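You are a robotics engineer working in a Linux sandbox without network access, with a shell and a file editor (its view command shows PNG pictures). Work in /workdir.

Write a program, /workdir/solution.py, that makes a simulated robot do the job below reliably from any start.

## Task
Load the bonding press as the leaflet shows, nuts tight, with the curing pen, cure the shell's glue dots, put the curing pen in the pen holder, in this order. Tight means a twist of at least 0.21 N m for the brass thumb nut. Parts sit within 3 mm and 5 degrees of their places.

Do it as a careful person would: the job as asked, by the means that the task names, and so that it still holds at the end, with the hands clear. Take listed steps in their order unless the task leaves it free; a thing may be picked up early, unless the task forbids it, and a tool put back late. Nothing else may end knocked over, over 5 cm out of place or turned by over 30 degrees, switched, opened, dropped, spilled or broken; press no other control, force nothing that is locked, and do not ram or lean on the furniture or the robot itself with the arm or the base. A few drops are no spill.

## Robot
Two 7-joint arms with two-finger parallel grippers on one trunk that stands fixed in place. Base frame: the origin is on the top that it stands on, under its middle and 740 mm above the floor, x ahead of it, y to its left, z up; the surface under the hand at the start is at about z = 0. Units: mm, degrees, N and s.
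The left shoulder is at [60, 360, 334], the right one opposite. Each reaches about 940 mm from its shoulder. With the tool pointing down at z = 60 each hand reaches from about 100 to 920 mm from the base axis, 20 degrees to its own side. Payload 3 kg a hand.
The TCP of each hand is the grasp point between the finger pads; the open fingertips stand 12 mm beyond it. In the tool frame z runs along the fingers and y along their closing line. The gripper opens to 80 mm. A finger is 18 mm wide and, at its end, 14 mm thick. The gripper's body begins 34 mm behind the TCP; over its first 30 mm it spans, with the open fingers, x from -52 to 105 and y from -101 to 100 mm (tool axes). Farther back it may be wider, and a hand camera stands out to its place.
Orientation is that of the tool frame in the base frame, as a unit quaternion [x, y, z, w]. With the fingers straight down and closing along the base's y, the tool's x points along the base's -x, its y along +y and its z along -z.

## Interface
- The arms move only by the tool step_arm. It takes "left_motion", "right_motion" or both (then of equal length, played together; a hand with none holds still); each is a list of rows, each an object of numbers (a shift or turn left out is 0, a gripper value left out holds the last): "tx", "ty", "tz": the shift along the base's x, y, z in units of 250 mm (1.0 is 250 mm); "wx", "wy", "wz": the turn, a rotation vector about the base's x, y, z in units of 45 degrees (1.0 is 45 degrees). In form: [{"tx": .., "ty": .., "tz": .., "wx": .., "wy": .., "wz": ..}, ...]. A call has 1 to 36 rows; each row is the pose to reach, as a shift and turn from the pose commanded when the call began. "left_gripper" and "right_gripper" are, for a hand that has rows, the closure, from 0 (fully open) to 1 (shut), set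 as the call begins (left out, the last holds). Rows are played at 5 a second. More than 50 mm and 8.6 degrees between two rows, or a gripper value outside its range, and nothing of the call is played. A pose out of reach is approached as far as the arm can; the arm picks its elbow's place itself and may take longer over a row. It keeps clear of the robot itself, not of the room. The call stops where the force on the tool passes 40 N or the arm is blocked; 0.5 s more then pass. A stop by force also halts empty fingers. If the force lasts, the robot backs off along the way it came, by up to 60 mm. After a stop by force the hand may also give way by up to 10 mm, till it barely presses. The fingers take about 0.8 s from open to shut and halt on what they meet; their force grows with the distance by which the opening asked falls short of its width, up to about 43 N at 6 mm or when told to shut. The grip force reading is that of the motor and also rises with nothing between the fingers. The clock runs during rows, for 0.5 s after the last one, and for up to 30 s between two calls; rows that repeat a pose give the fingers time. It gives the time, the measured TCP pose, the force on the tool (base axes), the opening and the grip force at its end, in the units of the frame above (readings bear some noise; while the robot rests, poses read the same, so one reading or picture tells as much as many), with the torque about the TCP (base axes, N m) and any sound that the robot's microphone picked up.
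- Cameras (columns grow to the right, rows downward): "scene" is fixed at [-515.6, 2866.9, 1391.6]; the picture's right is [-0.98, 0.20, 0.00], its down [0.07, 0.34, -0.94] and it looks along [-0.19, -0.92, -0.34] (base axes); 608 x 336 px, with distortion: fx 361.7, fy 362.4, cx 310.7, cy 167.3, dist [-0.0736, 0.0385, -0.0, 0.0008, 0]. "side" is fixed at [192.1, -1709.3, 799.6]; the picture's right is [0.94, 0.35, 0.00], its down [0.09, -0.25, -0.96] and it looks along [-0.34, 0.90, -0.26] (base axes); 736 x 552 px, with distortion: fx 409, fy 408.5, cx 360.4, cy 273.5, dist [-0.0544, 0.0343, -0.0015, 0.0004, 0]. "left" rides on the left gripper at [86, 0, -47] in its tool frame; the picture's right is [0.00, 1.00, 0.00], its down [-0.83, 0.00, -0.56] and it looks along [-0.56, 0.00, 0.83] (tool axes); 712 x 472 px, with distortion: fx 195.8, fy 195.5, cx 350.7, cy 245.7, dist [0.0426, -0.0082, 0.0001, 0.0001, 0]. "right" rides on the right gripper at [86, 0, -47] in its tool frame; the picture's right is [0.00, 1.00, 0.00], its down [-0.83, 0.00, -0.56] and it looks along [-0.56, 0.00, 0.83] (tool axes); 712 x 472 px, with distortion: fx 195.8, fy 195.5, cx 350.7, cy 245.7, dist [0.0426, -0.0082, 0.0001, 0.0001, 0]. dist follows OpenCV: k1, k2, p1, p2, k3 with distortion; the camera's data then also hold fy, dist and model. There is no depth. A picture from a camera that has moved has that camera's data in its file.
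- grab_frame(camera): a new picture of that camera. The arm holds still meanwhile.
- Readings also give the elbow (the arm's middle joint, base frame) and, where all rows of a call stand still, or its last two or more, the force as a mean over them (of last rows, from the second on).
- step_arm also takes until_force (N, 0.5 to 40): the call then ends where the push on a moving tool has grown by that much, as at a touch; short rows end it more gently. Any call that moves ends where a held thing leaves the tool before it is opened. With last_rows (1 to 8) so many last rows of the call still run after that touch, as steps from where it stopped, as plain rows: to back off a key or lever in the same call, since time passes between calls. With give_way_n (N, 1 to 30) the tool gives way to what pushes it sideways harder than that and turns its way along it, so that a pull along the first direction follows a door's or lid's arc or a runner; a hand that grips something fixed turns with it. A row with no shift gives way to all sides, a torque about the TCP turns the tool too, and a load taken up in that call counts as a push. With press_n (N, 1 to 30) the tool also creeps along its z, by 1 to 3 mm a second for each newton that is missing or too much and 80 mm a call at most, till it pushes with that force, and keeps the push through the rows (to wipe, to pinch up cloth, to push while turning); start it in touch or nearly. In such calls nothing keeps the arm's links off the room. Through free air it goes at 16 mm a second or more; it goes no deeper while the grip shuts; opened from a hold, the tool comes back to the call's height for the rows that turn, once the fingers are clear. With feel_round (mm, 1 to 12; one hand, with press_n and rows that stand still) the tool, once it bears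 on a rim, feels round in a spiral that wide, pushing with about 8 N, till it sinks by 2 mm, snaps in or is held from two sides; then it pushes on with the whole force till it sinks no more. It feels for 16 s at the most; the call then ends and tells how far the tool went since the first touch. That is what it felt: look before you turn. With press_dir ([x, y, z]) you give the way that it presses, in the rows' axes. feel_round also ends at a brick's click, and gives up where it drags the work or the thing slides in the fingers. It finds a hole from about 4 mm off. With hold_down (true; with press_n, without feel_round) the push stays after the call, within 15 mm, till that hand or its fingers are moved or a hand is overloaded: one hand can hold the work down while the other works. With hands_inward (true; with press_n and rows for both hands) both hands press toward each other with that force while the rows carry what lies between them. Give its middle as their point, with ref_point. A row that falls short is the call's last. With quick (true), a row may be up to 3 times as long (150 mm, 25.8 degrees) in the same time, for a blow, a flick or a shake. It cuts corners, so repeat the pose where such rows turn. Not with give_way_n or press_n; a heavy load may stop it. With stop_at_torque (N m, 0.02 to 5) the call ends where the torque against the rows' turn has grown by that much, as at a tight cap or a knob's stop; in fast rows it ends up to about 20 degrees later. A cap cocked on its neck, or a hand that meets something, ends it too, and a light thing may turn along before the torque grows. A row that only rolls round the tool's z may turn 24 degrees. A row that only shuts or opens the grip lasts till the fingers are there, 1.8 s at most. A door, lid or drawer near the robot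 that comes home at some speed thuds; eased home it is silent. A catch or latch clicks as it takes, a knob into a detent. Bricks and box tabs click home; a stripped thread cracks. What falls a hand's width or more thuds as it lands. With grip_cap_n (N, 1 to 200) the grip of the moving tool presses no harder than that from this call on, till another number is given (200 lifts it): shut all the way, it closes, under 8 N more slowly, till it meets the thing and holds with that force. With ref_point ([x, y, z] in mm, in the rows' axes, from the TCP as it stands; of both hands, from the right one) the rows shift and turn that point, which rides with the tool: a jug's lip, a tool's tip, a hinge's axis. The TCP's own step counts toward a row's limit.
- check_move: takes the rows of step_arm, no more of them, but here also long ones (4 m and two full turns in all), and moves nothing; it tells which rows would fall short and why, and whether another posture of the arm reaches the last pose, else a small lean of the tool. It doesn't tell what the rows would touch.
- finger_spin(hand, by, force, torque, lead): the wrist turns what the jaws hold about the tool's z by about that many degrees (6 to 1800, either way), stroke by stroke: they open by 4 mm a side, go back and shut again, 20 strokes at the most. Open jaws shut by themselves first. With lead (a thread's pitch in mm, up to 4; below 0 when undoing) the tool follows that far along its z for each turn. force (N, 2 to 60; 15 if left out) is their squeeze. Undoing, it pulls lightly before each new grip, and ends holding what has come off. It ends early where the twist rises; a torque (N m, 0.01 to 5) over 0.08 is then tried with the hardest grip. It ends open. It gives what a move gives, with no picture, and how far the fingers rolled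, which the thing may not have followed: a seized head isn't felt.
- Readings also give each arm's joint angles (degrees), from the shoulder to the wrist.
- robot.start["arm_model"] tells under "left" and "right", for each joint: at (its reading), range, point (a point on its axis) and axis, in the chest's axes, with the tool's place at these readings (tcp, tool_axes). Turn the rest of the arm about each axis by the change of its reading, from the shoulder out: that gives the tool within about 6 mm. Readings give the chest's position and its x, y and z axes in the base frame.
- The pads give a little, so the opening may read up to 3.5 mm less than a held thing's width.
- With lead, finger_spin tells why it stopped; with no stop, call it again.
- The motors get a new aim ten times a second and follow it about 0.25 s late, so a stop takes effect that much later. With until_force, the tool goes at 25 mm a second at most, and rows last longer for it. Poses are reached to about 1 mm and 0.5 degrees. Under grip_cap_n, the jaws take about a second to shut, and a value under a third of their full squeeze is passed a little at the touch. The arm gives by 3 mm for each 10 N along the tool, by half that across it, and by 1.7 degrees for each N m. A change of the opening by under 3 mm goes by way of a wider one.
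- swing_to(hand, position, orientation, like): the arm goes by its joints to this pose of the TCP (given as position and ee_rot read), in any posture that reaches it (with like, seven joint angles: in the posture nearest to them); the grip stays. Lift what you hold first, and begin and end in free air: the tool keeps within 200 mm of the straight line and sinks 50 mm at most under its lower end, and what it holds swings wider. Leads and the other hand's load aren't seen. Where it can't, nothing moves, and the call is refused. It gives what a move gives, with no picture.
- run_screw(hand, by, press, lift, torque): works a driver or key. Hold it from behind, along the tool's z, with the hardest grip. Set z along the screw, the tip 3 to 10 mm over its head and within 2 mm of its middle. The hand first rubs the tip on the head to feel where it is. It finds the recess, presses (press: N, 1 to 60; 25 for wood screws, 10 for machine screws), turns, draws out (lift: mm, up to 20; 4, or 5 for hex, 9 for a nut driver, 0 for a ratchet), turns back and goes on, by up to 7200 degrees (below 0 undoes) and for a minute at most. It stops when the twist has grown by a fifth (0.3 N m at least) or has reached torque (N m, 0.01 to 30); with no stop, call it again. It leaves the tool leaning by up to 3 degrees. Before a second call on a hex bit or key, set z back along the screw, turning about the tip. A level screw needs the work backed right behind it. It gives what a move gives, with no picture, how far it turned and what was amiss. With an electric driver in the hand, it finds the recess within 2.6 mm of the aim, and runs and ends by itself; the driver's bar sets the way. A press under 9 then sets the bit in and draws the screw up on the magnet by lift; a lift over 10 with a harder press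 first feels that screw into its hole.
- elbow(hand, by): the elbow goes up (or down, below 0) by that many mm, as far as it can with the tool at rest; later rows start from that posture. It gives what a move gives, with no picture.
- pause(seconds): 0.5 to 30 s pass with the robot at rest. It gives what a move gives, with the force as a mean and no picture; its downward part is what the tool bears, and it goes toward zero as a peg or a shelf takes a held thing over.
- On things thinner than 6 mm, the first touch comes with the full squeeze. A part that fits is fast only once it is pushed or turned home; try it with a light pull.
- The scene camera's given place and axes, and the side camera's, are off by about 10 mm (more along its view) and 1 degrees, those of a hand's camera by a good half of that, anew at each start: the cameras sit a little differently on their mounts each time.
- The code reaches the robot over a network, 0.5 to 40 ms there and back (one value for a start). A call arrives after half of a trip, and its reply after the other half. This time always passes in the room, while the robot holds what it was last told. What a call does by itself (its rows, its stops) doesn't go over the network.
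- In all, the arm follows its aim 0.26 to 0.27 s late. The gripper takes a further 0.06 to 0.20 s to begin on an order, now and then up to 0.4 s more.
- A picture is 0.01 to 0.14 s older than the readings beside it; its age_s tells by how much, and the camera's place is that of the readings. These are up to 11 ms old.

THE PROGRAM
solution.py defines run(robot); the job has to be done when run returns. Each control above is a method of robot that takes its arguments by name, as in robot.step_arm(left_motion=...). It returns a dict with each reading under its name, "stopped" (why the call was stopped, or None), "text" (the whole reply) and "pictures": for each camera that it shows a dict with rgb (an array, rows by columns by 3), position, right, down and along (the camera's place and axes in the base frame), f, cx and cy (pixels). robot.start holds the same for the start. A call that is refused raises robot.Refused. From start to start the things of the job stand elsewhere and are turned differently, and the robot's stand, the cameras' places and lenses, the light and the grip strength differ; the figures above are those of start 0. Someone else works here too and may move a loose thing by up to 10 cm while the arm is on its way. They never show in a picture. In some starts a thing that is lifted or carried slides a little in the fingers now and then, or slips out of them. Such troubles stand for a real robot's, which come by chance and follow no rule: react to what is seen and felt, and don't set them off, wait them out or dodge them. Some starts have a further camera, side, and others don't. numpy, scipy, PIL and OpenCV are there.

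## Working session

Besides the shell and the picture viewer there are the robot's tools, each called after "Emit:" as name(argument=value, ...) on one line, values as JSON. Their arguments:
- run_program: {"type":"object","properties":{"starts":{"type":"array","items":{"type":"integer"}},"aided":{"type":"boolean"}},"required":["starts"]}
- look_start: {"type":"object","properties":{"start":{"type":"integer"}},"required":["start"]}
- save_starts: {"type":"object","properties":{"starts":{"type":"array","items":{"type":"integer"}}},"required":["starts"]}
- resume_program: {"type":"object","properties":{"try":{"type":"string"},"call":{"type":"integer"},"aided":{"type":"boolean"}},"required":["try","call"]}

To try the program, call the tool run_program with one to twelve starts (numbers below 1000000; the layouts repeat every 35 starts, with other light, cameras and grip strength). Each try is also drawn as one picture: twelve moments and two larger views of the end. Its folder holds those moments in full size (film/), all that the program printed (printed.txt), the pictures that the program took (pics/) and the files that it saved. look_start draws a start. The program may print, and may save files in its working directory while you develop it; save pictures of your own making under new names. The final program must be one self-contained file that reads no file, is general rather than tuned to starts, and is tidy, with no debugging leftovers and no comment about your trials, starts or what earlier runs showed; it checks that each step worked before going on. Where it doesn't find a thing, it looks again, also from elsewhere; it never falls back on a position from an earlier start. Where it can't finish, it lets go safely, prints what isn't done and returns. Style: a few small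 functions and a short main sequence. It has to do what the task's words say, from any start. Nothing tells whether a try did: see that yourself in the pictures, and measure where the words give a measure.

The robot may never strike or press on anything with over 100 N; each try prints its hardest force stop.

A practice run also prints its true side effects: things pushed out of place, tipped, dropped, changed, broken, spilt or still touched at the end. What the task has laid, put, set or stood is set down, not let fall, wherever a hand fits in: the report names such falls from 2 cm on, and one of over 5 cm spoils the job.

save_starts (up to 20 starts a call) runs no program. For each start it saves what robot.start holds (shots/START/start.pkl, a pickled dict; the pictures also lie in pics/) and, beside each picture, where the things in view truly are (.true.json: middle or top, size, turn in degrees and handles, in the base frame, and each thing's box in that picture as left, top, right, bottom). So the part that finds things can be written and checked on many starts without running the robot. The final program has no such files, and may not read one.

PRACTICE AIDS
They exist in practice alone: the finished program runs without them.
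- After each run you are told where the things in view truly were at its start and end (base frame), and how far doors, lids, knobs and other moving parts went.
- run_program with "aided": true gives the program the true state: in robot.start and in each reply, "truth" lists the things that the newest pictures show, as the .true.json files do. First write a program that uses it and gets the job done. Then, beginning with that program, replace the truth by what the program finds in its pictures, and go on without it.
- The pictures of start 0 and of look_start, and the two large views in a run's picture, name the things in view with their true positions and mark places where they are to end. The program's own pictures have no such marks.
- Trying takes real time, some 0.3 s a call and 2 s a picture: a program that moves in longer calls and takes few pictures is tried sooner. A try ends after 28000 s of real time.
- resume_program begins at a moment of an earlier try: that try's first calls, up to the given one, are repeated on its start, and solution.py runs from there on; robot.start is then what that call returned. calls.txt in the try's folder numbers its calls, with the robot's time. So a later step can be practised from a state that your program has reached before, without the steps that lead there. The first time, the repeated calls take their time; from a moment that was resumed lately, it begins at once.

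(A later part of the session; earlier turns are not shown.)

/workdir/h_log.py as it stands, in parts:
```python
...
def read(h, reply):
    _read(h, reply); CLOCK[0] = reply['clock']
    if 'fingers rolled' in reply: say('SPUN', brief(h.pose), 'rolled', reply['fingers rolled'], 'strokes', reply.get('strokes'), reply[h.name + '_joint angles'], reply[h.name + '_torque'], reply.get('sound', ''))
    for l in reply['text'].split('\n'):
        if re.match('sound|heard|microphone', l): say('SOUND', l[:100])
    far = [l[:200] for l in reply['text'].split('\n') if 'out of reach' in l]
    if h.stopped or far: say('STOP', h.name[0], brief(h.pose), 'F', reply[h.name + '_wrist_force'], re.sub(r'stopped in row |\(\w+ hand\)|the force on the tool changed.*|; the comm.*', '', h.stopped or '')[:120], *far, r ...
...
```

```bash
cd /workdir; cat src/p4*.py
```

```text
# ---------------------------------------------------------------- finding room for the hand

def block_points(low, high, spacing=6.):
    """Points all over the surface of a block."""
    points = np.array(list(product(*(np.linspace(a, b, int((b - a) / spacing) + 2) for a, b in zip(low, high)))))
    return points[(np.isclose(points, low) | np.isclose(points, high)).any(1)]


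@lru_cache
def hand_points(opening):
    """The hand's surface in the tool frame, and how much of a margin each point keeps from what is below it."""
    half = opening / 2
    fingers = [((-9.5, half, -8), (9.5, half + 13.5, 12)), ((-13, half + 6, -24), (13, half + 20, -8)),
               ((-13, half + 12, -35), (13, half + 27, -24))]
    blocks = [block_points(*block, 4.) * [1, side, 1] for block in fingers for side in (1, -1)]
    blocks += [block_points(*block) for block in (((-22, -101, -60), (22, 101, -35)), ((-31, -102, -115), (31, 102, -60)),
                                                  ((-53, -19, -90), (-28, 19, -44)), ((70, -19, -80), (110, 19, -36)),
                                                  ((30, -8, -95), (70, 8, -60)))]
    points = np.concatenate(blocks + [block_points((-50, -50, -300), (50, 92, -110), 14.)])
    return points, np.clip(-points[:, 2] / 35, 0, 1)


@lru_cache
def thing_points(kind):
    return np.concatenate([block_points((x - length / 2, y - (width or length) / 2, 0), (x + length / 2, y + (width or length) / 2, height))
                           for x, y, length, width, height in kind.solids])


class Room:
    """Tells by how many mm a hand, and what it carries, clears everything; -1 where it doesn't."""
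    MARGINS = 0, 2, 4, 8, 12

    def __init__(self, bench, without=()):
        self.cells, heights = bench.cells, bench.heights(without)
        self.maps = [cv2.dilate(heights, cv2.getStructuringElement(cv2.MORPH_ELLIPSE, (m + 1, m + 1))) for m in self.MARGINS]

    def __call__(self, pose, opening, held=None):
        points, weights = hand_points(round(opening))
        if held:
            load = held.point(thing_points(held.kind))
            points, weights = np.concatenate([points, load]), np.concatenate([weights, np.ones(len(load))])
        points = pose.p + points @ pose.rot.as_matrix().T
        cells, z = self.cells(points), points[:, 2]
        for margin, heights in zip(self.MARGINS[::-1], self.maps[::-1]):
            close = z - weights * margin <= heights[cells]
            if not close.any():
                return margin
            cells, z, weights = (cells[0][close], cells[1][close]), z[close], weights[close]
        return -1

    def along(self, start, end, opening, held=None):
        count = int(gap(start.p, end.p) / 12) + 2
        least = self.MARGINS[-1]
        for p in np.linspace(start.p, end.p, count):
            if (least := min(least, self(end._replace(p=p), opening, held))) < 0:
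                break
        return least


def route(hand, start, end, room, opening, held=None, lowest=100):
    """The lowest clear way from one pose to another: up, round the arm's base, and down."""
    def lifted(pose, z):
        azimuth, radius, _, roll, lean = hand.polar(pose)
        while radius < 400 and (radius < 200 + z / 5 or hand.slack(hand.unpolar(azimuth, radius, z, roll, lean)) < 0 < hand.slack(pose)):
            radius += 10
        return hand.unpolar(azimuth, radius, z, roll, lean) if z > pose.p[2] else pose

    for z in np.arange(max(min(start.p[2], end.p[2]), lowest), 460, 15):
        first, last = lifted(start, z), lifted(end, z)
        path = [first] + hand.arc(first, last)
        if (all(room(pose.shifted(-8 * UP), opening, held) >= 8 for pose in path)
                and all(gap(a.p, b.p) < 1 or room.along(a, b, opening, held) >= 0 for a, b in ((start, first), (last, end)))):
            return path + [end]
    return None


# ---------------------------------------------------------------- choosing a grip

class Hold(namedtuple('Hold', 'height width wide narrow turns leans ahead', defaults=[0])):
    """A way to hold a thing: the TCP's height over its foot, the width between the pads, the openings to come and
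    to leave with, the hand's turns against it (None for any), the leans by merit, and how far ahead the TCP is."""

    def pose(self, thing, yaw, lean):
        return Pose(thing.point([0, 0, self.height]) + self.ahead * heading(yaw), wrap(yaw), lean)


ANY_LEAN = 10, 0, 20, -10, 30, -20, 40, 50, 55
HOLDS = {
    PIN: [Hold(24, 14, 30, 24, None, ANY_LEAN), Hold(24, 14, 21, 21, None, ANY_LEAN), Hold(24, 14, 21, 21, None, (30, 40, 50, 55), 6)],
    SHELL: [Hold(16, 58, 76, 65, (0, 180), (10, 0, 20, 30, -10)), Hold(16, 58, 66, 65, (0, 180), (10, 0, 20, 30, 40, -10))],
    DISPLAY: [Hold(16, 26, 44, 34, (0, 180), (0,)), Hold(16, 26, 33, 34, (0, 180), (0,))],
    GLASS: [Hold(12.8, 58, 76, 65, (0, 180), (0,)), Hold(12.8, 58, 66, 65, (0, 180), (0,))],
    PLATE: [Hold(38, 32, 52, 44, None, (0, 10, 20, 30))],
    NUT: [Hold(16, 28, 46, 38, None, (0,)), Hold(16, 28, 36, 38, None, (0,))],
    PEN: [Hold(111, 18, 40, 30, None, (0, 10, 20, 30, 40))],
    LYING_PIN: [Hold(16.2, 14, 30, 24, (0,), (45, 40, 50, 35), 10), Hold(15.5, 14, 30, 24, (180,), (-20, -15, -10), -10)],
    LYING_PEN: [Hold(16.5, 18, 36, 30, (0,), (45, 40, 35, 30), 45), Hold(15.5, 18, 36, 30, (180,), (-20, -15, -10), -45)],
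}
# Ways that only do for setting a thing down in a better place.
SPARE_HOLDS = {
    PIN: [Hold(29, 14, 21, 21, None, (*range(-30, 66, 10), 65), ahead) for ahead in (0, 6, -5)],
    SHELL: [Hold(16, 58, 66, 65, (0, 180), (-20, 50, *ANY_LEAN[:7]), ahead) for ahead in (0, 25, -25)],
    DISPLAY: [Hold(16, 26, 36, 34, (0, 180), ANY_LEAN[:8], ahead) for ahead in (0, 22, -22)]
    + [Hold(16, 64, 76, 74, (90, -90), ANY_LEAN[:8])],
    PLATE: [Hold(38, 32, 44, 44, None, (40, 50, 60, -10))],
    NUT: [Hold(16, 28, 38, 38, None, (10, 20, 30, 40, 45, -10, -20))],
    LYING_PIN: [Hold(13.5, 14, 24, 22, (0, 180), (0,)), Hold(16.2, 14, 22, 22, (0, 180), (10, 20, 30, 40, 50, -10, -20)),
                Hold(13.5, 31, 42, 40, (90, -90), (0,)), Hold(16.2, 31, 42, 40, (90, -90), (15, 30, 45, -15))],
    LYING_PEN: [Hold(16.2, 18, 30, 28, (0, 180), (0, 10, 20, 30, 40, -10, -20), ahead) for ahead in (0, 35, -35)],
}
Grip = namedtuple('Grip', 'hand hold thing take put goal')


def by_price(options):
    return sorted(options, key=lambda option: option[0])


def strain(hand, pose, room):
    """A price for working close to things, or near the ends of the arm's range."""
    return {0: 60, 2: 25, 4: 8, 8: 2}.get(room, 0) + abs(hand.polar(pose)[3]) / 25 + max(0, 25 - hand.slack(pose)) / 2.5


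def has_reach(hand, pose):
    return min(hand.slack(pose.shifted(UP * rise)) for rise in (0, 40, 80)) > 0


def takes(hands, thing, holds, room):
    """The ways to take hold of a thing, each with its price."""
    for hand, (rank, hold) in product(hands, enumerate(holds)):
        for (order, lean), swing in product(enumerate(hold.leans), hold.turns or range(0, 360, 10)):
            pose = hold.pose(thing, thing.yaw + swing, lean)
            if has_reach(hand, pose) and (margin := room(pose, hold.wide)) >= 0:
                yield strain(hand, pose, margin) + 4 * order + 6 * rank + 5 * hand.parked, hand, hold, pose


def pose_for(held, goal, yaw):
    """The hand's pose, at about that yaw, in which a held thing stands as the goal."""
    held = held.taken_as(goal.kind)
    up = held.rot.apply(UP)
    pose = Pose(goal.p, yaw, np.degrees(np.arctan2(up[0], -up[2])))
    if goal.kind.period:
        pose = pose._replace(yaw=yaw + wrap(goal.yaw - held.out_of(pose).yaw, goal.kind.period))
    return pose.shifted(-pose.rot.apply(held.p))


def puts(hand, held, goal, opening, room):
    """The ways to set a held thing down as the goal, each with its price."""
    for yaw in np.arange(0, 360, goal.kind.period or 30):
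        pose = pose_for(held, goal, yaw)
        if has_reach(hand, pose) and (margin := room(pose.shifted(goal.kind.play * UP), opening)) >= 0:
            yield strain(hand, pose, margin), pose


def grips(hands, thing, goals, holds, room):
    """The ways to take a thing and set it down as one of the goals, each with its price, the best first."""
    known, options = {}, []
    for (price, hand, hold, take), (number, goal) in product(takes(hands, thing, holds, room), enumerate(goals)):
        key = hand, hold, goal, take.lean, hold.turns and round(take.yaw)
        if key not in known:
            known[key] = list(puts(hand, thing.within(take), goal, hold.narrow, room))
        options += [(price + more + number, Grip(hand, hold, thing, take, put, goal)) for more, put in known[key]]
    return by_price(options)


def all_holds(kind):
    return HOLDS.get(kind, []) + SPARE_HOLDS.get(kind, [])


def slides(bench, hands, thing):
    """The straight ways on which a thing can be slid to where it can be gripped, each with some of those grips, the best first."""
    room, outline, options = Room(bench, [thing]), thing.point(thing_points(thing.kind)), []
    holds, downhill = HOLDS[thing.kind][:1] + SPARE_HOLDS.get(thing.kind, []), at_height(thing.rot.apply(UP), 0)
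    for way in map(heading, range(0, 360, 15)):
        start = least = room.maps[1][bench.cells(outline)].sum()
        for length in range(10, 280, 10):
            touching = room.maps[1][bench.cells(outline + length * way)].sum()
            if touching > least + start / 10 or not bench.on_top(thing.p + length * way):
                break
            least = min(least, touching)
            moved = Thing(thing.kind, at_height(thing.p + length * way, 0), turn(thing.yaw))
            if length % 30 == 0 and touching == 0 and (ways := by_price(takes(hands, moved, holds, room))):
                options.append((length + 5 * ways[0][0] - 250 * way @ downhill, (length + 10) * way, ways[:6]))
                if ways[0][0] < 12:
                    break
    return [option[1:] for option in by_price(options)]


def touches(hands, thing, shift, room):
    """The poses in which the fingertips can bear on a thing all the way, as (hand, opening, pose), the best first."""
    top = thing.kind.solids[0][4]
    local = thing.rot.inv().apply(shift / np.linalg.norm(shift))
    spots = {PLATE: [(x, 0) for x in (35, -35, 75, -75)], SHELL: [(x, 0) for x in (0, 45, -45)],
             DISPLAY: [(x, 0) for x in (0, 22, -22)], GLASS: [(local[0] * 15, local[1] * 10)]}.get(thing.kind, MIDDLE)
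    fingers = [(30, 0)] if thing.kind is GLASS else [(0, 0), (80, 47), (80, -47)]  # both fingertips bear, or only one
    options = []
    for (opening, aside), (rank, spot), lean, swing in product(fingers, enumerate(spots), (0, 15, 30, -20, 45, 55),
                                                               (90, -90) if thing.kind is GLASS else range(0, 360, 15)):
        pose = Pose(thing.point([*spot, 3 if thing.kind is SHELL and not rank and not aside else top]), thing.yaw + swing, lean)
        pose = pose.shifted(pose.rot.apply([9 * np.sign(lean), aside, -12]))
        if (margin := room(pose.shifted(2 * UP), opening)) >= 0:
            options += [(strain(hand, pose, margin) + abs(lean) / 3 + 3 * bool(rank) + abs(aside) / 2 + 5 * hand.parked, hand, opening, pose)
                        for hand in hands if has_reach(hand, pose) and has_reach(hand, pose.shifted(shift))]
    return ((hand, opening, pose) for _, hand, opening, pose in by_price(options)
            if room.along(pose.shifted(2 * UP), pose.shifted(2 * UP + shift), opening) >= 0)


def in_the_way(bench, hands, thing):
    """The loose things round a thing, first those that keep the hands from it."""
    def count(*without):
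        return len(list(takes(hands, thing, all_holds(thing.kind), Room(bench, [thing, *without]))))

    others = [other for other in bench.things if other is not thing and not other.placed and gap(other.p, thing.p) < 220]
    return sorted(others, key=lambda other: (-count(other), gap(other.p, thing.p)))


def free_spots(bench, thing, count=4):
    """Clear places on the bench where a thing can be set down."""
    clear = cv2.distanceTransform(np.uint8(bench.heights([thing]) == 0), cv2.DIST_L2, 3) * bench.grid.cell
    chart = Chart((400, bench.press.p[1] / 2, 0), (120, 380), 10)
    points = chart.points(0)
    need = max(solid[2] for solid in thing.kind.solids) / 2 + 10
    clear = clear[bench.cells(points)]
    scores = np.where(clear > min(need, 60), np.minimum(clear, need + 55) - abs(points[..., 1]) / 15, -99)
    spots = [Thing(thing.kind, p, turn(yaw)) for score, p, _ in chart.peaks(scores + 90, scores, count, 70) if score > 0
             for yaw in np.arange(0, thing.kind.period or 1, 45)]
    blocked = Room(bench, [thing]).maps[3] > 0
    return [spot for spot in spots if not blocked[bench.cells(spot.point(thing_points(thing.kind)))].any()]
```

```bash
cd /workdir; cat src/p5*.py
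```

```text
# ---------------------------------------------------------------- handling things

# How a hand stands to look at a place, by merit: its lean, and the slope at which the camera looks ahead.
STANCES = (25, -.2), (45, -.2), (10, .25), (0, .6), (0, 1.)
STRAIGHT_DOWN = (10, 0), (25, 0), (45, 0), (0, 0)


def lies_flat(thing):
    return thing.tilt < 4


class Worker:
    """Both hands, and what they know of the bench."""

    def __init__(self, robot):
        self.robot = robot
        self.hands = [Hand(robot, 'left'), Hand(robot, 'right')]
        self.bench = None
        self.failed = []  # the poses at which the fingers did not get hold of a thing
        self.bumps = 0  # how often a hand has met something on its way
        self.amber = dict.fromkeys(DOTS)  # the glue dots that are still to be cured, each with the first view of it

    # Getting about

    def allows(self, hand, poses):
        """Asks the robot whether the arm can follow the poses without meeting itself."""
        self.clear_way(hand)
        poses = poses if len(poses) <= 36 else [poses[int(k)] for k in np.linspace(0, len(poses) - 1, 36)]
        try:
            return 'every row is in reach' in self.robot.check_move(**{hand.name + '_motion': hand.rows(poses)})['text']
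        except self.robot.Refused:
            return False

    def clear_way(self, hand):
        for other in self.hands:
            if other is not hand and not other.parked:
                self.park(other)

    def park(self, hand):
        rest = hand.unpolar(60 * hand.side, 560, 380, 45 * hand.side, 0)
        hand.follow(self.way(hand, rest) or [hand.pose.at_height(380)])
        if hand.p[2] > HIGH:
            hand.swing_to(rest, AT_REST)
        if hand.error(rest) > 15:
            raise Trouble(f'the {hand.name} hand could not get out of the way')
        hand.parked = True

    def way(self, hand, pose, opening=None):
        if self.bench is None:
            return hand.arc(hand.pose, pose)
        return route(hand, hand.pose, pose, Room(self.bench), max(opening or 0, hand.width), hand.held,
                     HIGH if self.bumps else 100)

    def fly(self, hand, pose, opening=None):
        self.clear_way(hand)
        path = self.way(hand, pose, opening)
        hand.parked = False
        if path and not hand.follow(path, rest=1, opening=opening):
            if hand.held:
                self.check_width(hand)
            self.bumps += 1
            if self.bumps > 4:
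                raise GiveUp('something keeps being in the way')
        if hand.error(pose) > 15:
            raise Trouble(f'the {hand.name} hand could not get to {pose.p.round()}')

    # Looking

    def look_from(self, hand, pose):
        with suppress(Trouble):  # a picture from short of that pose does as well
            self.fly(hand, pose, 80)
        return hand.look()

    def view_of(self, hand, p, height, swing=0, stances=STANCES):
        """A picture of a place from that far above it, the hand swung round by about so much; None if out of reach."""
        room = Room(self.bench)
        for (lean, slope), extra in product(stances, (0, 25, -25, 55, -55)):
            pose = Pose(p, bearing(p - hand.base) + swing + extra, lean)
            pose = pose.shifted(height * (UP - slope * heading(pose.yaw)) - pose.rot.apply(CAMERA))
            if hand.slack(pose) > 0 and room(pose, 80) >= 8:
                path = route(hand, hand.pose, pose, room, 80)
                if path and self.allows(hand, path):
                    return self.look_from(hand, pose)
        return None

    def views_of(self, p, height, swings, stances=STANCES):
        """Pictures of a place from several sides, by the hand that is at work if it can."""
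        views = []
        for hand in sorted(self.hands, key=lambda hand: gap(p, hand.base) + 300 * hand.parked):
            views += [view for swing in swings[len(views):] if (view := self.view_of(hand, p, height, swing, stances))]
        return views

    def survey(self, stations):
        """Pictures of the whole bench from above."""
        views = []
        for hand in self.hands:
            for azimuth, radius, lean in stations:
                views.append(self.look_from(hand, hand.unpolar(azimuth * hand.side, radius, HIGH, 45 * hand.side, lean)))
            if hand.white is None:
                hand.white = bench_colour([view for view in views if view.hand is hand])
        return views

    def get_bearings(self):
        """Finds the press, calibrates both cameras on it, and finds everything else."""
        for hand in self.hands:
            hand.follow([hand.pose.at_height(max(hand.p[2], HIGH))])
        views = self.survey(STATIONS)
        p, yaw = find_press(views)
        self.bench = Bench(Thing(PRESS, p, turn(yaw)), self.hands)
        self.bench.low += 130  # nothing else is known yet, so keep above the height of the pen
        close = []
        for hand in self.hands[::-1]:
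            close += [view for height, swing, first in ((300, 0, 0), (230, -70, 2), (160, 0, 2), (230, 70, 2))
                      if (view := self.view_of(hand, p + UP * DECK, height, swing, STANCES[first:] + STANCES[:first]))]
        p, yaw = calibrate(close + [view for view in views if view.sees(p + UP * DECK) and gap(view.eye, p) < 300], p, yaw)
        self.bench = Bench(Thing(PRESS, p, turn(yaw)), self.hands)
        if not self.bench.take_stock(views):
            views += self.survey(OTHER_STATIONS)
            self.bench = Bench(self.bench.press, self.hands)
            self.bench.take_stock(views)
        if not self.bench.pen_home:
            raise Trouble('the curing pen is not in sight')

    def find(self, kind, views, charts):
        """Adds to what is known the thing of a kind, fallen or upright, that the views show best."""
        for thing in self.bench.spot(kind, views, charts):
            if thing.kind in (GLASS, LYING_PIN):
                p = at_height(thing.p, 0) if thing.p[2] < DECK / 2 else thing.p
                thing = measure(thing.kind, p, thing.yaw, self.views_of(p, 150, (40, -40)) + views)
            on_stud = kind is NUT and any(gap(thing.p, self.bench.press.point([*stud, 0])) < 6 for stud in STUDS)
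            self.bench.things.append(replace(thing, checked=True, placed=on_stud))

    def find_near(self, kind, p, reach=170):
        """Looks for a thing round where it was, on the bench and on the press."""
        views = self.views_of(at_height(p, 0), 270, (0, 60, -60))
        chart = Chart(at_height(p, 0), (reach, reach), 2)
        if kind is GLASS and views:
            self.bench.note_racks(views, chart)
        self.find(kind.upright, views, [chart] + self.bench.levels())

    def find_again(self, thing, shift=0):
        self.bench.things.remove(thing)
        self.find_near(thing.kind, thing.p + shift)

    def loose(self, kind):
        """The things of a kind that lie about; looks over the whole bench again if none is known."""
        for stations in OTHER_STATIONS, STATIONS:
            if not self.bench.loose(kind):
                self.find(kind, self.survey(stations), [self.bench.top] + self.bench.levels())
        if not self.bench.loose(kind):
            raise GiveUp(f'no {kind.name} is to be found')
        return self.bench.loose(kind)

    def recheck(self, thing, view):
        """Measures a thing afresh. If it is gone from its place, looks for it and reports the trouble."""
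        kind = thing.kind
        p, rot, score = fit(kind.edges, thing.p, thing.rot, [view], kind.moves, 1.)
        if score > kind.sure and gap(p, thing.p) < 3.5:
            thing.p, thing.rot = p, rot
        elif not (thing.checked and score > kind.sure / 3):
            self.find_again(thing)
            raise Trouble(f'the {kind.name} is not where it was')
        thing.checked = False

    # Taking and setting down

    def hover(self, room, pose, opening):
        """A pose short of a grip, from which the camera sees the thing."""
        near = pose.shifted(30 * UP)
        back = near.shifted(-70 * pose.rot.apply(UP))
        return back if room.along(back, near, opening) >= min(4, room(pose, opening)) else near.shifted(70 * UP)

    def way_in(self, hand, pose, opening, room, onward=()):
        """The way down to a pose if the robot says that it can go there, and on from there; else None."""
        there = route(hand, hand.pose, self.hover(room, pose, opening), room, opening)
        there = there and there + [pose.shifted(30 * UP), pose]
        return there if there and self.allows(hand, there + list(onward)) else None

    def has_failed(self, pose):
        return sum(gap(pose.p, other.p) < 4 and abs(wrap(pose.yaw - other.yaw, 180)) < 25 for other in self.failed) > 1

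    def choose(self, thing, goals, holds):
        """The best grip that the robot says it can make, or None."""
        room, refusals = Room(self.bench, [thing]), Counter()
        for _, grip in grips(self.hands, thing, goals, holds, room):
            hand, hold, _, take, put, goal = grip
            taking, putting = (hand, round(take.yaw), take.lean), (hand, round(put.yaw), round(put.lean), goal)
            if refusals[taking] or refusals[putting] > 1 or refusals[hand] > 60 or self.has_failed(take):
                continue
            if not (there := self.way_in(hand, take, hold.wide, room)):
                refusals.update([taking, hand])
                continue
            lifted, over = take.shifted(thing.kind.drop * UP), put.shifted(goal.kind.drop * UP)
            onward = route(hand, lifted, over, room, hold.width, thing.within(take))
            if onward and self.allows(hand, there + [lifted] + onward + [put]):
                return grip
            refusals.update([putting, hand])
        return None

    def aim(self, hand, goal):
        """The best pose in which the hand can bring what it holds to the goal, or None."""
        for end, planned in (hand.grip.goal, hand.grip.put), (hand.grip.thing, hand.grip.take):
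            if goal.kind is end.kind and np.linalg.norm(goal.p - end.p) < 3:
                return pose_for(hand.held, goal, planned.yaw)
        options = puts(hand, hand.held, goal, hand.grip.hold.narrow, Room(self.bench))
        for _, pose in sorted(options, key=lambda option: option[0] + abs(wrap(option[1].yaw - hand.pose.yaw)) / 10):
            path = self.way(hand, pose.shifted(goal.kind.drop * UP))
            if path and self.allows(hand, path + [pose]):
                return pose
        return None

    def bring_over(self, hand, goal):
        if not (pose := self.aim(hand, goal)):
            raise Trouble(f'the {hand.name} hand cannot bring the {goal.kind.name} there')
        self.fly(hand, pose.shifted(goal.kind.drop * UP))

    def close_on(self, hand, pose, hold):
        """Lowers the open fingers round a thing and shuts them; False, with the hand clear again, if they miss it."""
        hand.follow([pose.shifted(30 * UP), pose.shifted(22 * UP)], speed=25)
        hand.settle(pose.shifted(22 * UP))
        if hand.follow([pose.shifted(1.5 * UP)], speed=5, until_force=6) and hand.settle(pose):
            hand.set_opening(0)
            if -3.5 < hand.width - hold.width < 1.5:
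                return True
        self.let_go(hand, hold.wide)
        self.failed.append(pose)
        return False

    def take(self, grip):
        """Looks once more, grips the thing and lifts it."""
        hand, hold, thing, planned = grip[:4]
        self.fly(hand, self.hover(Room(self.bench, [thing]), planned, hold.wide), hold.wide)
        yaw = thing.yaw
        self.recheck(thing, hand.look())
        pose = hold.pose(thing, planned.yaw + wrap(thing.yaw - yaw, 180) * bool(hold.turns), planned.lean)
        if not self.close_on(hand, pose, hold):
            self.find_again(thing)
            raise Trouble(f'the fingers did not get hold of the {thing.kind.name}')
        if hold.turns:  # the jaws have turned it into line with them
            thing.rot = turn(thing.yaw - wrap(thing.yaw - hand.pose.yaw, 90))
        hand.held, hand.grip = thing.within(hand), grip
        hand.held.p[1] = 0
        self.bench.things.remove(thing)
        hand.follow([pose.shifted(thing.kind.drop * UP)], speed=8)
        self.check_width(hand)

    def let_go(self, hand, opening):
        hand.set_opening(opening)
        hand.held = None
        hand.follow([hand.pose.shifted(12 * UP)], speed=6)
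        hand.follow([hand.pose.shifted(45 * UP)], speed=25)

    def has_lost(self, hand):
        return hand.width < hand.grip.hold.width - 4.5 or 'left the' in (hand.stopped or '')

    def check_width(self, hand):
        if self.has_lost(hand):
            raise Trouble(f'the {hand.held.kind.name} slipped out of the fingers')

    def check_hold(self, hand):
        """Measures how far a held thing has slid down in the fingers."""
        self.check_width(hand)
        load, kind = hand.held.out_of(hand), hand.held.kind
        if kind not in FALLEN.values():
            places = [load.p - slip * UP for slip in (0, 4, 8)]
            p, _, score = best_fit(IN_HAND.get(kind, kind.edges), places, [load.rot], [hand.look()], RISE, 1.)
            if score > kind.sure / 2 and abs(p[2] - load.p[2]) > 1.3:
                hand.held = replace(load, p=p).within(hand)

    def is_down(self, hand, goal):
        def low_enough():
            return hand.held.out_of(hand).taken_as(goal.kind).p[2] < goal.p[2] + goal.kind.play

        self.check_width(hand)
        if not low_enough():
            self.check_hold(hand)
        return low_enough()

    def lower(self, hand, goal):
        """Lowers a held thing till it bears; where it lands on a rim, feels for the way in."""
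        self.check_hold(hand)
        pose = pose_for(hand.held, goal, hand.pose.yaw)
        start = pose.shifted((goal.kind.entry if goal.placed else 8) * UP)
        hand.follow([start], speed=12)
        hand.settle(start, .35)
        end = pose.at_height(max(pose.p[2] - 6, RIM_CLEAR if goal.kind is DISPLAY and goal.placed else 0))
        hand.follow([end], speed=2.5, until_force=4)
        if self.is_down(hand, goal):
            return True
        if goal.placed:
            hand.step([{}] * 5, press_n=10, feel_round=4, press_dir=[0, 0, -1])
        return self.is_down(hand, goal)

    def carry(self, hand, goal):
        """Takes a held thing to its goal and lowers it there."""
        self.bring_over(hand, goal)
        height = hand.p[2]
        for _ in range(3):
            if self.lower(hand, goal):
                return
            hand.follow([hand.pose.at_height(height)], speed=10)
        raise Trouble(f'the {goal.kind.name} would not go into its place')

    def set_down(self, hand, goal):
        self.carry(hand, goal)
        self.let_go(hand, hand.grip.hold.narrow)
        self.bench.things.append(goal)

    def put_back(self, hand):
        """Sets a held thing down where it came from; the pen goes into its holder."""
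        self.set_down(hand, self.bench.seats(PEN)[0] if hand.held.kind is PEN else hand.grip.thing)

    def slide(self, thing, shift):
        """Bears on a thing with the fingertips and slides it; False where no hand can."""
        room = Room(self.bench, [thing, *(self.bench.placed(thing.kind) if thing.placed else [])])
        for hand, opening, pose in islice(touches(self.hands, thing, shift, room), 25):
            if self.way_in(hand, pose, opening, room, [pose.shifted(shift / 2), pose.shifted(shift)]):
                self.fly(hand, self.hover(room, pose, opening), opening)
                if not thing.placed:
                    self.recheck(thing, hand.look())
                hand.follow([pose.shifted(30 * UP), pose.shifted(22 * UP)], speed=25)
                hand.settle(pose.shifted(22 * UP), 1.)
                hand.follow([pose.shifted(-12 * UP)], speed=3, until_force=2)
                steps = int(np.linalg.norm(shift) / 4) + 1
                for count in np.diff([*range(0, steps, 33), steps]):
                    path = [hand.pose.shifted(shift * max(k, 0) / steps) for k in range(-2, count + 1)]
                    hand.step(hand.rows(path), press_n=11, press_dir=[0, 0, -1])
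                hand.follow([hand.pose.shifted(40 * UP)], speed=12)
                return True
        return False

    def stopovers(self, thing):
        """Places from which a thing is easily taken on to its seat, the best first."""
        room, spots, goals = Room(self.bench, [thing]), free_spots(self.bench, thing), self.bench.seats(thing.kind.upright)
        prices = {spot: price for spot in spots for price, _ in grips(self.hands, spot, goals, HOLDS[spot.kind][:1], room)[:1]}
        return sorted(prices, key=prices.get)[:8]

    def bring_out(self, thing):
        """Moves a thing to where it is more easily taken; False where no hand can."""
        if grip := lies_flat(thing) and self.choose(thing, self.stopovers(thing), all_holds(thing.kind)):
            self.take(grip)
            self.set_down(grip.hand, grip.goal)
            return True
        if thing.kind not in FALLEN and thing.p[2] < DECK / 2:
            room = Room(self.bench, [thing])
            for shift, ways in slides(self.bench, self.hands, thing)[:40]:
                if any(self.way_in(hand, pose, hold.wide, room) for _, hand, hold, pose in ways) and self.slide(thing, shift):
                    self.find_again(thing, shift * .7)
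                    return True
        return False

    def pick_for(self, goals):
        """Takes up a thing of the goals' kind, in a grip that will do for one of them."""
        kind = goals[0].kind
        for _ in range(8):
            for thing in sorted(self.loose(kind), key=lambda thing: (thing.kind is kind, gap(thing.p, self.bench.press.p))):
                if grip := lies_flat(thing) and self.choose(thing, goals, HOLDS[thing.kind]):
                    self.take(grip)
                    return grip
                if self.bring_out(thing):
                    break
            else:
                if not any(map(self.bring_out, in_the_way(self.bench, self.hands, thing))):
                    break
        raise GiveUp(f'no hand can get at the {kind.name}')

    def recover(self):
        """Puts back what a hand still holds, or looks for what it has lost."""
        for hand in self.hands:
            if hand.held and self.has_lost(hand):
                kind, p, hand.held = hand.held.kind, hand.p, None
                hand.follow([hand.pose.shifted(40 * UP)], speed=15)
                self.find_near(kind, p)
            elif hand.held:
                self.put_back(hand)

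    def finish(self):
        """Lets go of anything that is still held, and takes the hands out of the way."""
        for hand in self.hands:
            with suppress(Trouble, GiveUp):
                if hand.held and not self.has_lost(hand):
                    self.put_back(hand)
            with suppress(Trouble):
                if hand.held:
                    hand.follow([hand.pose.at_height(0)], speed=5, until_force=3)
                    self.let_go(hand, hand.grip.hold.narrow)
                if not hand.parked:
                    self.park(hand)
```

```bash
cd /workdir; cat src/p6*.py; cat h_log.py; cat lg; cat todo; cat mk.py; ls
```

```text
# ---------------------------------------------------------------- the job

def place(worker, hand, seat):
    """Sets a held thing into its place and looks whether it sits there. A flat part that is a little off is pushed home."""
    worker.set_down(hand, seat)
    if sits_in(measure_at(seat, [hand.look()]), seat):
        return
    for _ in range(4):
        thing = replace(measure_at(seat, worker.views_of(seat.p, 170, (0, 60, -60))), placed=True)
        if sits_in(thing, seat):
            return
        shift = at_height(seat.p - thing.p, 0) + heading(bearing(seat.p - thing.p))
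        if not (seat.kind.period and thing.score > seat.kind.sure / 2 and worker.slide(thing, shift)):
            break
    worker.find_again(seat)
    raise Trouble(f'the {seat.kind.name} does not sit in its place')


def load(worker, kind):
    while seats := worker.bench.seats(kind):
        grip = worker.pick_for(seats)
        place(worker, grip.hand, grip.goal)


def spin(worker, hand, nut, by, **limit):
    """Turns the nut that is between the fingers, lets go and sees how far down it is. Tells what stopped it, if anything."""
    hand.call(hand.robot.finger_spin, hand=hand.name, by=min(by, 1260), lead=PITCH, force=SPIN_GRIP, **limit)
    stopped = hand.stopped or ''
    worker.let_go(hand, hand.width)
    hand.unwind()
    places = [at_height(nut.p, z) for z in (NUT_SEAT, 102, STUD_START)]
    p, _, score = best_fit(NUT.edges, places, [nut.rot], [hand.look()], RISE, 1.)
    if score < NUT.sure / 2:
        p, _, score = best_fit(NUT.edges, places, [nut.rot], worker.views_of(nut.p, 130, (0, 70), STANCES[::-1]), RISE, 1.)
    if score < NUT.sure / 2:
        worker.find_again(nut)
        raise Trouble('a thumb nut is not on its stud')
    nut.p = p
    return stopped


def turn_nut(worker, nut, by, **limit):
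    """Takes hold of a nut on its stud and turns it."""
    grip = worker.choose(nut, [nut], HOLDS[NUT])
    if not grip:
        raise GiveUp('no hand can get at a thumb nut')
    worker.fly(grip.hand, grip.take.shifted(40 * UP), grip.hold.wide)
    if not worker.close_on(grip.hand, grip.take, grip.hold):
        raise Trouble('the fingers did not get hold of a thumb nut')
    return spin(worker, grip.hand, nut, by, **limit)


def start_nuts(worker):
    while seats := worker.bench.seats(NUT):
        grip = worker.pick_for(seats)
        worker.carry(grip.hand, grip.goal)
        worker.bench.things.append(grip.goal)
        spin(worker, grip.hand, grip.goal, 1080)


def tighten_nuts(worker):
    """Runs both nuts down to just above the plate, so that it stays level, and then tightens them in turn."""
    start_nuts(worker)
    first, second = worker.bench.placed(NUT)
    for nut in second, first:
        for _ in range(3):
            if nut.p[2] < NUT_SEAT + 1 or turn_nut(worker, nut, (nut.p[2] - NUT_SEAT - .3) / PITCH * 360):
                break
    for nut in first, second, first:
        if not any('torque asked for' in turn_nut(worker, nut, 900, torque=TWIST) for _ in range(4)):
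            raise GiveUp('a thumb nut does not get tight')
    if max(first.p[2], second.p[2]) > NUT_SEAT + 4:
        raise GiveUp('a thumb nut is stuck above the plate')


def is_pale(worker, dot):
    """Tells whether a glue dot, seen through its ring in the plate, looks less red than at the first look."""
    p = worker.bench.press.point([*dot, SHELL_RIM])
    if not (before := worker.amber[dot]):
        if not (views := worker.views_of(p, 125, (0,), STRAIGHT_DOWN)):
            raise Trouble('a glue dot is not in sight')
        worker.amber[dot] = views[0]
        return False
    points = Chart(p, (2.5, 2.5), .25).points(0)
    colours = [view.sample(np.float32(view.rgb), points).mean((0, 1)) for view in (before, worker.look_from(before.hand, before.pose))]
    is_pale.info = np.log(colours[1] / colours[0]) @ [-1, .5, .5], colours
    return np.log(colours[1] / colours[0]) @ [-1, .5, .5] > .02


def shine_on(worker, hand, spot):
    """Holds the pen's tip over a glue dot."""
    worker.bring_over(hand, spot)
    worker.check_hold(hand)
    pose = pose_for(hand.held, spot, hand.pose.yaw)
    hand.follow([pose], speed=8, until_force=4)
    hand.settle(pose)
    hand.call(worker.robot.pause, seconds=4.5)
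    hand.follow([pose.shifted(35 * UP)], speed=15)


def cure(worker):
    """Cures the dots that are still amber and puts the pen back, till all of them are pale."""
    for _ in range(4):
        load(worker, PEN)
        for dot in list(worker.amber):
            if is_pale(worker, dot):
                del worker.amber[dot]
        if not worker.amber:
            return
        spots = [Thing(PEN, worker.bench.press.point([*dot, NUT_SEAT + 10]), turn(0)) for dot in worker.amber]
        spots.sort(key=lambda spot: -abs(spot.p[1]) + spot.p[0])  # the one next to an arm's base decides the grip
        hand = worker.pick_for(spots[:1]).hand
        for spot in spots:
            shine_on(worker, hand, spot)
        place(worker, hand, worker.bench.seats(PEN)[0])
    raise GiveUp('a glue dot still looks amber')


STEPS = [('finding the press and the parts', Worker.get_bearings),
         *((f'loading the {kind.name}' + 's' * (kind is PIN), load, kind) for kind in (PIN, SHELL, DISPLAY, GLASS, PLATE)),
         ('tightening the nuts', tighten_nuts),
         ('curing the glue dots and putting the pen back', cure)]


def retry(worker, step, *arguments):
    for _ in range(10):
        try:
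            worker.recover()
            return step(worker, *arguments)
        except Trouble as trouble:
            print('Trying again:', trouble)
    raise GiveUp('it kept going wrong')


def run(robot):
    worker = Worker(robot)
    for number, (_, *step) in enumerate(STEPS):
        try:
            retry(worker, *step)
        except GiveUp as reason:
            print(f'Stopped, since {reason}. Not done:', ', '.join(name for name, *_ in STEPS[number:]))
            break
    worker.finish()
# ---- development log
import re, time, pickle, traceback
np.set_printoptions(precision=1, suppress=True, linewidth=200)
LOG = open('log.txt', 'w'); DEPTH = [0]; TRUTH = []; PICS = []; T0 = time.time(); CLOCK = [0]; AIDED = [0]
TN = {'locating pin': 'locating pin', 'shell': 'grey cover shell', 'display': 'green display', 'glass': 'cover glass',
      'pressure plate': 'black pressure plate', 'thumb nut': 'brass thumb nut', 'curing pen': 'curing pen', 'fallen pin': 'locating pin', 'fallen pen': 'curing pen'}
def say(*a): print(f'{CLOCK[0]:5.0f} ' + ' ' * DEPTH[0] + ' '.join(map(str, a)), file=LOG, flush=True)
def brief(x):
    if isinstance(x, Pose): return f'({x.p[0]:.1f},{x.p[1]:.1f},{x.p[2]:.1f} y{wrap(x.yaw):.0f} l{x.lean:.0f})'
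    if isinstance(x, Thing): return f'<{x.kind.name.split()[-1]} {x.p}' + (f' y{x.yaw:.1f}' if x.kind.period else '') + (f' t{x.tilt:.1f}' if x.tilt > .3 else '') + (f' s{x.score:.2f} m{x.mark:.2f}>' if x.score else '>')
    if isinstance(x, Grip): return f'[{x.hand.name[0]} w{x.hold.wide} {brief(x.take)}->{brief(x.put)}]'
    if isinstance(x, (Hand, Kind)): return x.name
    if isinstance(x, (Worker, Bench, Room, Chart, Hold)): return ''
    if isinstance(x, View): return f'#{x.number}'
    if isinstance(x, (float, np.floating)): return f'{x:.2f}'
    if isinstance(x, Rot): return ''
    if isinstance(x, np.ndarray): return str(x)
    if isinstance(x, (list, tuple)): return '[' + ' '.join(brief(y) for y in x[:1 if x and isinstance(x[0], Thing) and not x[0].score else 6]) + ']'
    return str(x)
def truth_of(kind, p):
    ts = [t for t in TRUTH if t['name'] == TN.get(kind.name)]
    if not ts: return ''
    t = min(ts, key=lambda t: np.linalg.norm(np.array(t['centre']) - p))
    return f"TRUE{t['centre']} y{t['yaw']} t{t['tilt']} z{t['foot_top_z']}"
def traced(owner, name, after=None):
    f = getattr(owner, name) if owner else globals()[name]
    def g(*a, **k):
        say(name, *filter(None, map(brief, a))); DEPTH[0] += 1
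        try: r = f(*a, **k)
        except (Trouble, GiveUp) as e: say('!!', name, e); raise
        finally: DEPTH[0] -= 1
        note = after(r, *a) if after else ''
        if r is not None or note: say(' ->', brief(r) if r is not None else '', note)
        return r
    setattr(owner, name, g) if owner else globals().__setitem__(name, g)
_look = Hand.look
def look(h):
    r = h.robot.grab_frame(camera=h.name); v = View(r['pictures'][h.name], h); v.number = len(PICS); TRUTH[:] = r.get('truth', [])
    p = dict(v.picture); p['rgb'] = cv2.imencode('.png', p['rgb'])[1]
    PICS.append((h.name, p, tuple(h.pose), h.rot.as_quat(), h.width, list(TRUTH), (h.held.kind.name, h.held.p, h.held.rot.as_quat()) if h.held else None))
    return v
Hand.look = look
_read = Hand.read
def read(h, reply):
    _read(h, reply); CLOCK[0] = reply['clock']
    if 'fingers rolled' in reply: say('SPUN', brief(h.pose), 'rolled', reply['fingers rolled'], 'strokes', reply.get('strokes'), reply[h.name + '_joint angles'], reply[h.name + '_torque'], reply.get('sound', ''))
    for l in reply['text'].split('\n'):
        if re.match('sound|heard|microphone', l): say('SOUND', l[:100])
    far = [l[:200] for l in reply['text'].split('\n') if 'out of reach' in l]
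    if h.stopped or far: say('STOP', h.name[0], brief(h.pose), 'F', reply[h.name + '_wrist_force'], re.sub(r'stopped in row |\(\w+ hand\)|the force on the tool changed.*|; the comm.*', '', h.stopped or '')[:120], *far, reply[h.name + '_joint angles'] if far else '')
Hand.read = read
def mid(h): return h.p + h.rot.apply(h.held.point([0, 0, max(s[4] for s in h.held.kind.solids) / 2]))
traced(Worker, 'recheck', lambda r, w, t, v: brief(t) + truth_of(t.kind, t.p))
traced(Worker, 'take', lambda r, w, g: f'width {g.hand.width}')
traced(Worker, 'check_hold', lambda r, w, h: f'#{len(PICS)-1} w{h.width} held {h.held.p} centre {mid(h)} ' + truth_of(h.held.kind, h.p))
traced(Worker, 'lower', lambda r, w, h, *a: brief(h.pose) + f" F{h.reply[h.name + '_wrist_force']}")
traced(Worker, 'get_bearings', lambda r, w: '\n'.join(map(brief, w.bench.fixed[:1] + w.bench.fixed[5:] + w.bench.things)) + str([h.mount for h in w.hands]) + str(calibrate.info))
for n in ('choose', 'bring_out', 'slide', 'find_near', 'survey', 'put_back'): traced(Worker, n)
traced(Bench, 'search')
traced(None, 'measure_at', lambda r, g, v: f'off {r.p - g.p} ' + truth_of(g.kind, g.p))
traced(None, 'spin', lambda r, w, h, g, *a: brief(g) + truth_of(g.kind, g.p) + f' j7 {h.joints[6]}')
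is_pale.info = 0, ''
traced(None, 'is_pale', lambda r, *a: f'{is_pale.info[0]:.3f} {is_pale.info[1]}')
for n in ('load', 'cure'): traced(None, n)
STEPS = [(n, globals().get(f.__name__) or getattr(Worker, f.__name__), *a) for n, f, *a in STEPS]
_W = Worker.__init__
def W(w, robot): _W(w, robot); globals()['WORKER'] = w
Worker.__init__ = W
_run = run
def run(robot):
    AIDED[0] = 'truth' in robot.start
    import cProfile, pstats
    prof = cProfile.Profile()
    try: prof.runcall(_run, robot)
    except Exception: say(traceback.format_exc()); print(traceback.format_exc()[-600:])
    if AIDED[0] and 'probe' in globals():
        try: probe(WORKER)
        except Exception: say(traceback.format_exc())
    pstats.Stats(prof, stream=open('prof.txt', 'w')).sort_stats('cumtime').print_stats(45)
    say('END', round(time.time() - T0))
    pickle.dump((PICS, {h.name: (h.mount, h.white) for h in WORKER.hands}), open('pics.pkl', 'wb'))
#!/bin/bash
# lg run [from-pattern] [width]
grep -v "^ *[0-9]* *search\|check_hold \(left\|right\)$\| take \[\| recheck <\| measure_at <\| lower \(left\|right\)\|STATE\| measure_nut " runs/$1*/log.txt | sed -n "/${2:-.}/,\$p" | sed 's/locating //; s/: it sank and bears again.*/ sank/' | cut -c1-${3:-170}
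#!/bin/bash
rm -rf /workdir/states/lock*; python -c "import json,sys; json.dump(list(map(int,sys.argv[1:])),open('/workdir/states/todo.json','w'))" "$@"; python mk.py h_log.py h_dry.py h_multi.py
import sys,glob
# mk.py [harness]  -> lib.py (all parts) and solution.py (parts + harness)
text='\n\n'.join(open(f).read() for f in sorted(glob.glob('src/p*.py')))
open('lib.py','w').write(text)
for h in sys.argv[1:]: text+='\n\n'+open(h).read()
open('solution.py','w').write(text)
V0.pkl
base.py
cache
cal.pkl
cam.py
corr_r0.npy
dev.py
ed.py
h_collect.py
h_drop.py
h_dry.py
h_log.py
h_multi.py
h_probe.py
h_t.py
lg
lib.py
mk.py
mont.py
old
pics
res.py
runs
shots
solution.py
src
src_bak1
src_bak2
start0
states
t_c.py
t_chk.py
t_hold.py
t_inhand.py
t_ly.py
t_ly2.py
t_ly3.py
t_mem.py
t_pin.py
t_pin2.py
t_pin3.py
t_pin4.py
t_pin5.py
t_sv.out
t_sv.py
t_why.py
tab.py
todo
v
```

```bash
cd /workdir; cp -r src src_bak3; python mk.py h_log.py; python -c "import ast;ast.parse(open('solution.py').read())"; cat dev.py; df -h /workdir | tail -1; du -sh runs
```

```text
import pickle,glob,time,sys,os
from lib import *
np.set_printoptions(precision=2,suppress=True,linewidth=160)
def mkhands(s=0):
    class Rb: pass
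    rb=Rb(); rb.start=pickle.load(open(f'shots/{s%35}/start.pkl','rb'))
    return {n:Hand(rb,n) for n in ('left','right')}
def load(s,run='01[67]'):
    log,truth=pickle.load(open(glob.glob(f'runs/{run}_start{s}/log.pkl')[0],'rb')); H=mkhands(s); out=[]
    for tag,n,p,pose,w in log:
        p=dict(p); p['rgb']=cv2.imdecode(p['rgb'],1); H[n].pose=Pose(*pose); H[n].width=w; H[n].p=H[n].pose.p
        H[n].rot=Rot.from_matrix(np.array([p['right'],p['down'],p['along']]).T@np.array([[0,1,0],[-.8277,0,-.5611],[-.5611,0,.8277]]))
        v=View(p,H[n]); v.tool=H[n].pose; v.tag=tag; out.append(v)
    return H,out,truth
def save(n,im): cv2.imwrite('v/'+n+'.png',np.ascontiguousarray(np.clip(im,0,255).astype(np.uint8)[...,::-1] if im.ndim==3 else np.clip(im,0,255).astype(np.uint8)))
def ortho(v,c,z,hx,hy,res,im=None):
    a,b=np.meshgrid(np.arange(-hx,hx+1e-6,res),np.arange(-hy,hy+1e-6,res),indexing='ij')
    uv=v.pixels(np.stack([c[0]+a,c[1]+b,z+0*a],-1)).astype(np.float32)
    return cv2.remap(v.rgb if im is None else im,uv[...,0],uv[...,1],cv2.INTER_CUBIC)
def tile(ims,n):
    ims=list(ims)
    while len(ims)%n: ims.append(ims[0]*0)
    return np.vstack([np.hstack(ims[i:i+n]) for i in range(0,len(ims),n)])
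STARTS=[0,1,2,3,4,5,6,7,8,9,10,11,12,13,33]

def loadc(s):
    H,V,T=load(s); q,y,c=pickle.load(open('cal.pkl','rb'))[s]
    for n in H: H[n].mount,H[n].white=c[n]
    return H,V,T,(q,y)
def tof(T,v): 
    ts=[t for t in T if t['name']==v.tag]; return min(ts,key=lambda t:gap(t['centre'],v.tool.p))
STARTS.remove(12)

def runpics(run):
    d=glob.glob(f'runs/{run}*')[0] if not os.path.isdir(f'runs/{run}') else f'runs/{run}'
    P,cal=pickle.load(open(d+'/pics.pkl','rb')); s=int(d.split('start')[1]); H=mkhands(0); out=[]
    for n in H: H[n].mount,H[n].white=cal[n]
    for n,p,pose,q,w,T,held in P:
        p=dict(p); p['rgb']=cv2.imdecode(p['rgb'],1); h=H[n]; h.pose=Pose(*pose); h.p=h.pose.p; h.rot=Rot.from_quat(q); h.width=w
        v=View(p,h); v.tool=h.pose; v.T=T; v.held=held; v.trot=h.rot; v.number=len(out); out.append(v)
    return H,out
def zoom(v,p,half=40,k=4):
    u=v.pixels(np.array(p,float)).round().astype(int)
    im=cv2.copyMakeBorder(v.rgb,half,half,half,half,cv2.BORDER_CONSTANT); u=np.clip(u,0,[v.rgb.shape[1]-1,v.rgb.shape[0]-1])
    return cv2.resize(im[u[1]:u[1]+2*half,u[0]:u[0]+2*half],None,fx=k,fy=k,interpolation=cv2.INTER_CUBIC)

KINDS={k.name:k for k in (PIN,SHELL,DISPLAY,GLASS,PLATE,NUT,PEN)}
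TN = {'locating pin': 'locating pin', 'shell': 'grey cover shell', 'display': 'green display', 'glass': 'cover glass',
      'pressure plate': 'black pressure plate', 'thumb nut': 'brass thumb nut', 'curing pen': 'curing pen'}
def true_near(v,kind,p):
    ts=[t for t in v.T if t['name']==TN[kind.name]]
    return min(ts,key=lambda t:np.linalg.norm(np.array(t['centre'])-p)) if ts else None

ALLK={k.name:k for k in vars(sys.modules['lib']).values() if isinstance(k,Kind)}
def loadstate(run):
    S=pickle.load(open(f'states/{run}.pkl','rb'))
    class Rb: pass
    rb=Rb(); rb.start=S['start']; w=Worker(rb); mk=lambda f:Thing(ALLK[f[0]],f[1],Rot.from_quat(f[2]),f[3],placed=f[4])
    b=w.bench=Bench(mk(S['fixed'][0]),w.hands); b.fixed=[mk(f) for f in S['fixed']]; b.things=[mk(f) for f in S['things']]; b.low=np.float32(cv2.imdecode(S['low'],0)); b.pen_home=mk(S['pen'])
    for h in w.hands:
        h.pose=h.unpolar(60*h.side,560,380,45*h.side,0); h.p=h.pose.p; h.rot=h.pose.rot; h.parked=True
    return w
def plan_view(b,c=None,half=(330,560),k=1.5):
    c=b.press.p if c is None else c
    ch=Chart((c[0],c[1],0),half,2/k); h=b.heights()[b.cells(ch.points(0))]
    im=cv2.applyColorMap(np.uint8(np.sqrt(np.minimum(h,200)/200)*255),cv2.COLORMAP_JET)[...,::-1].copy(); im[h==0]=230
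    return im[::-1,::-1]
/dev/vda        252G  4.2G   77G   6% /
2.3G	runs
```

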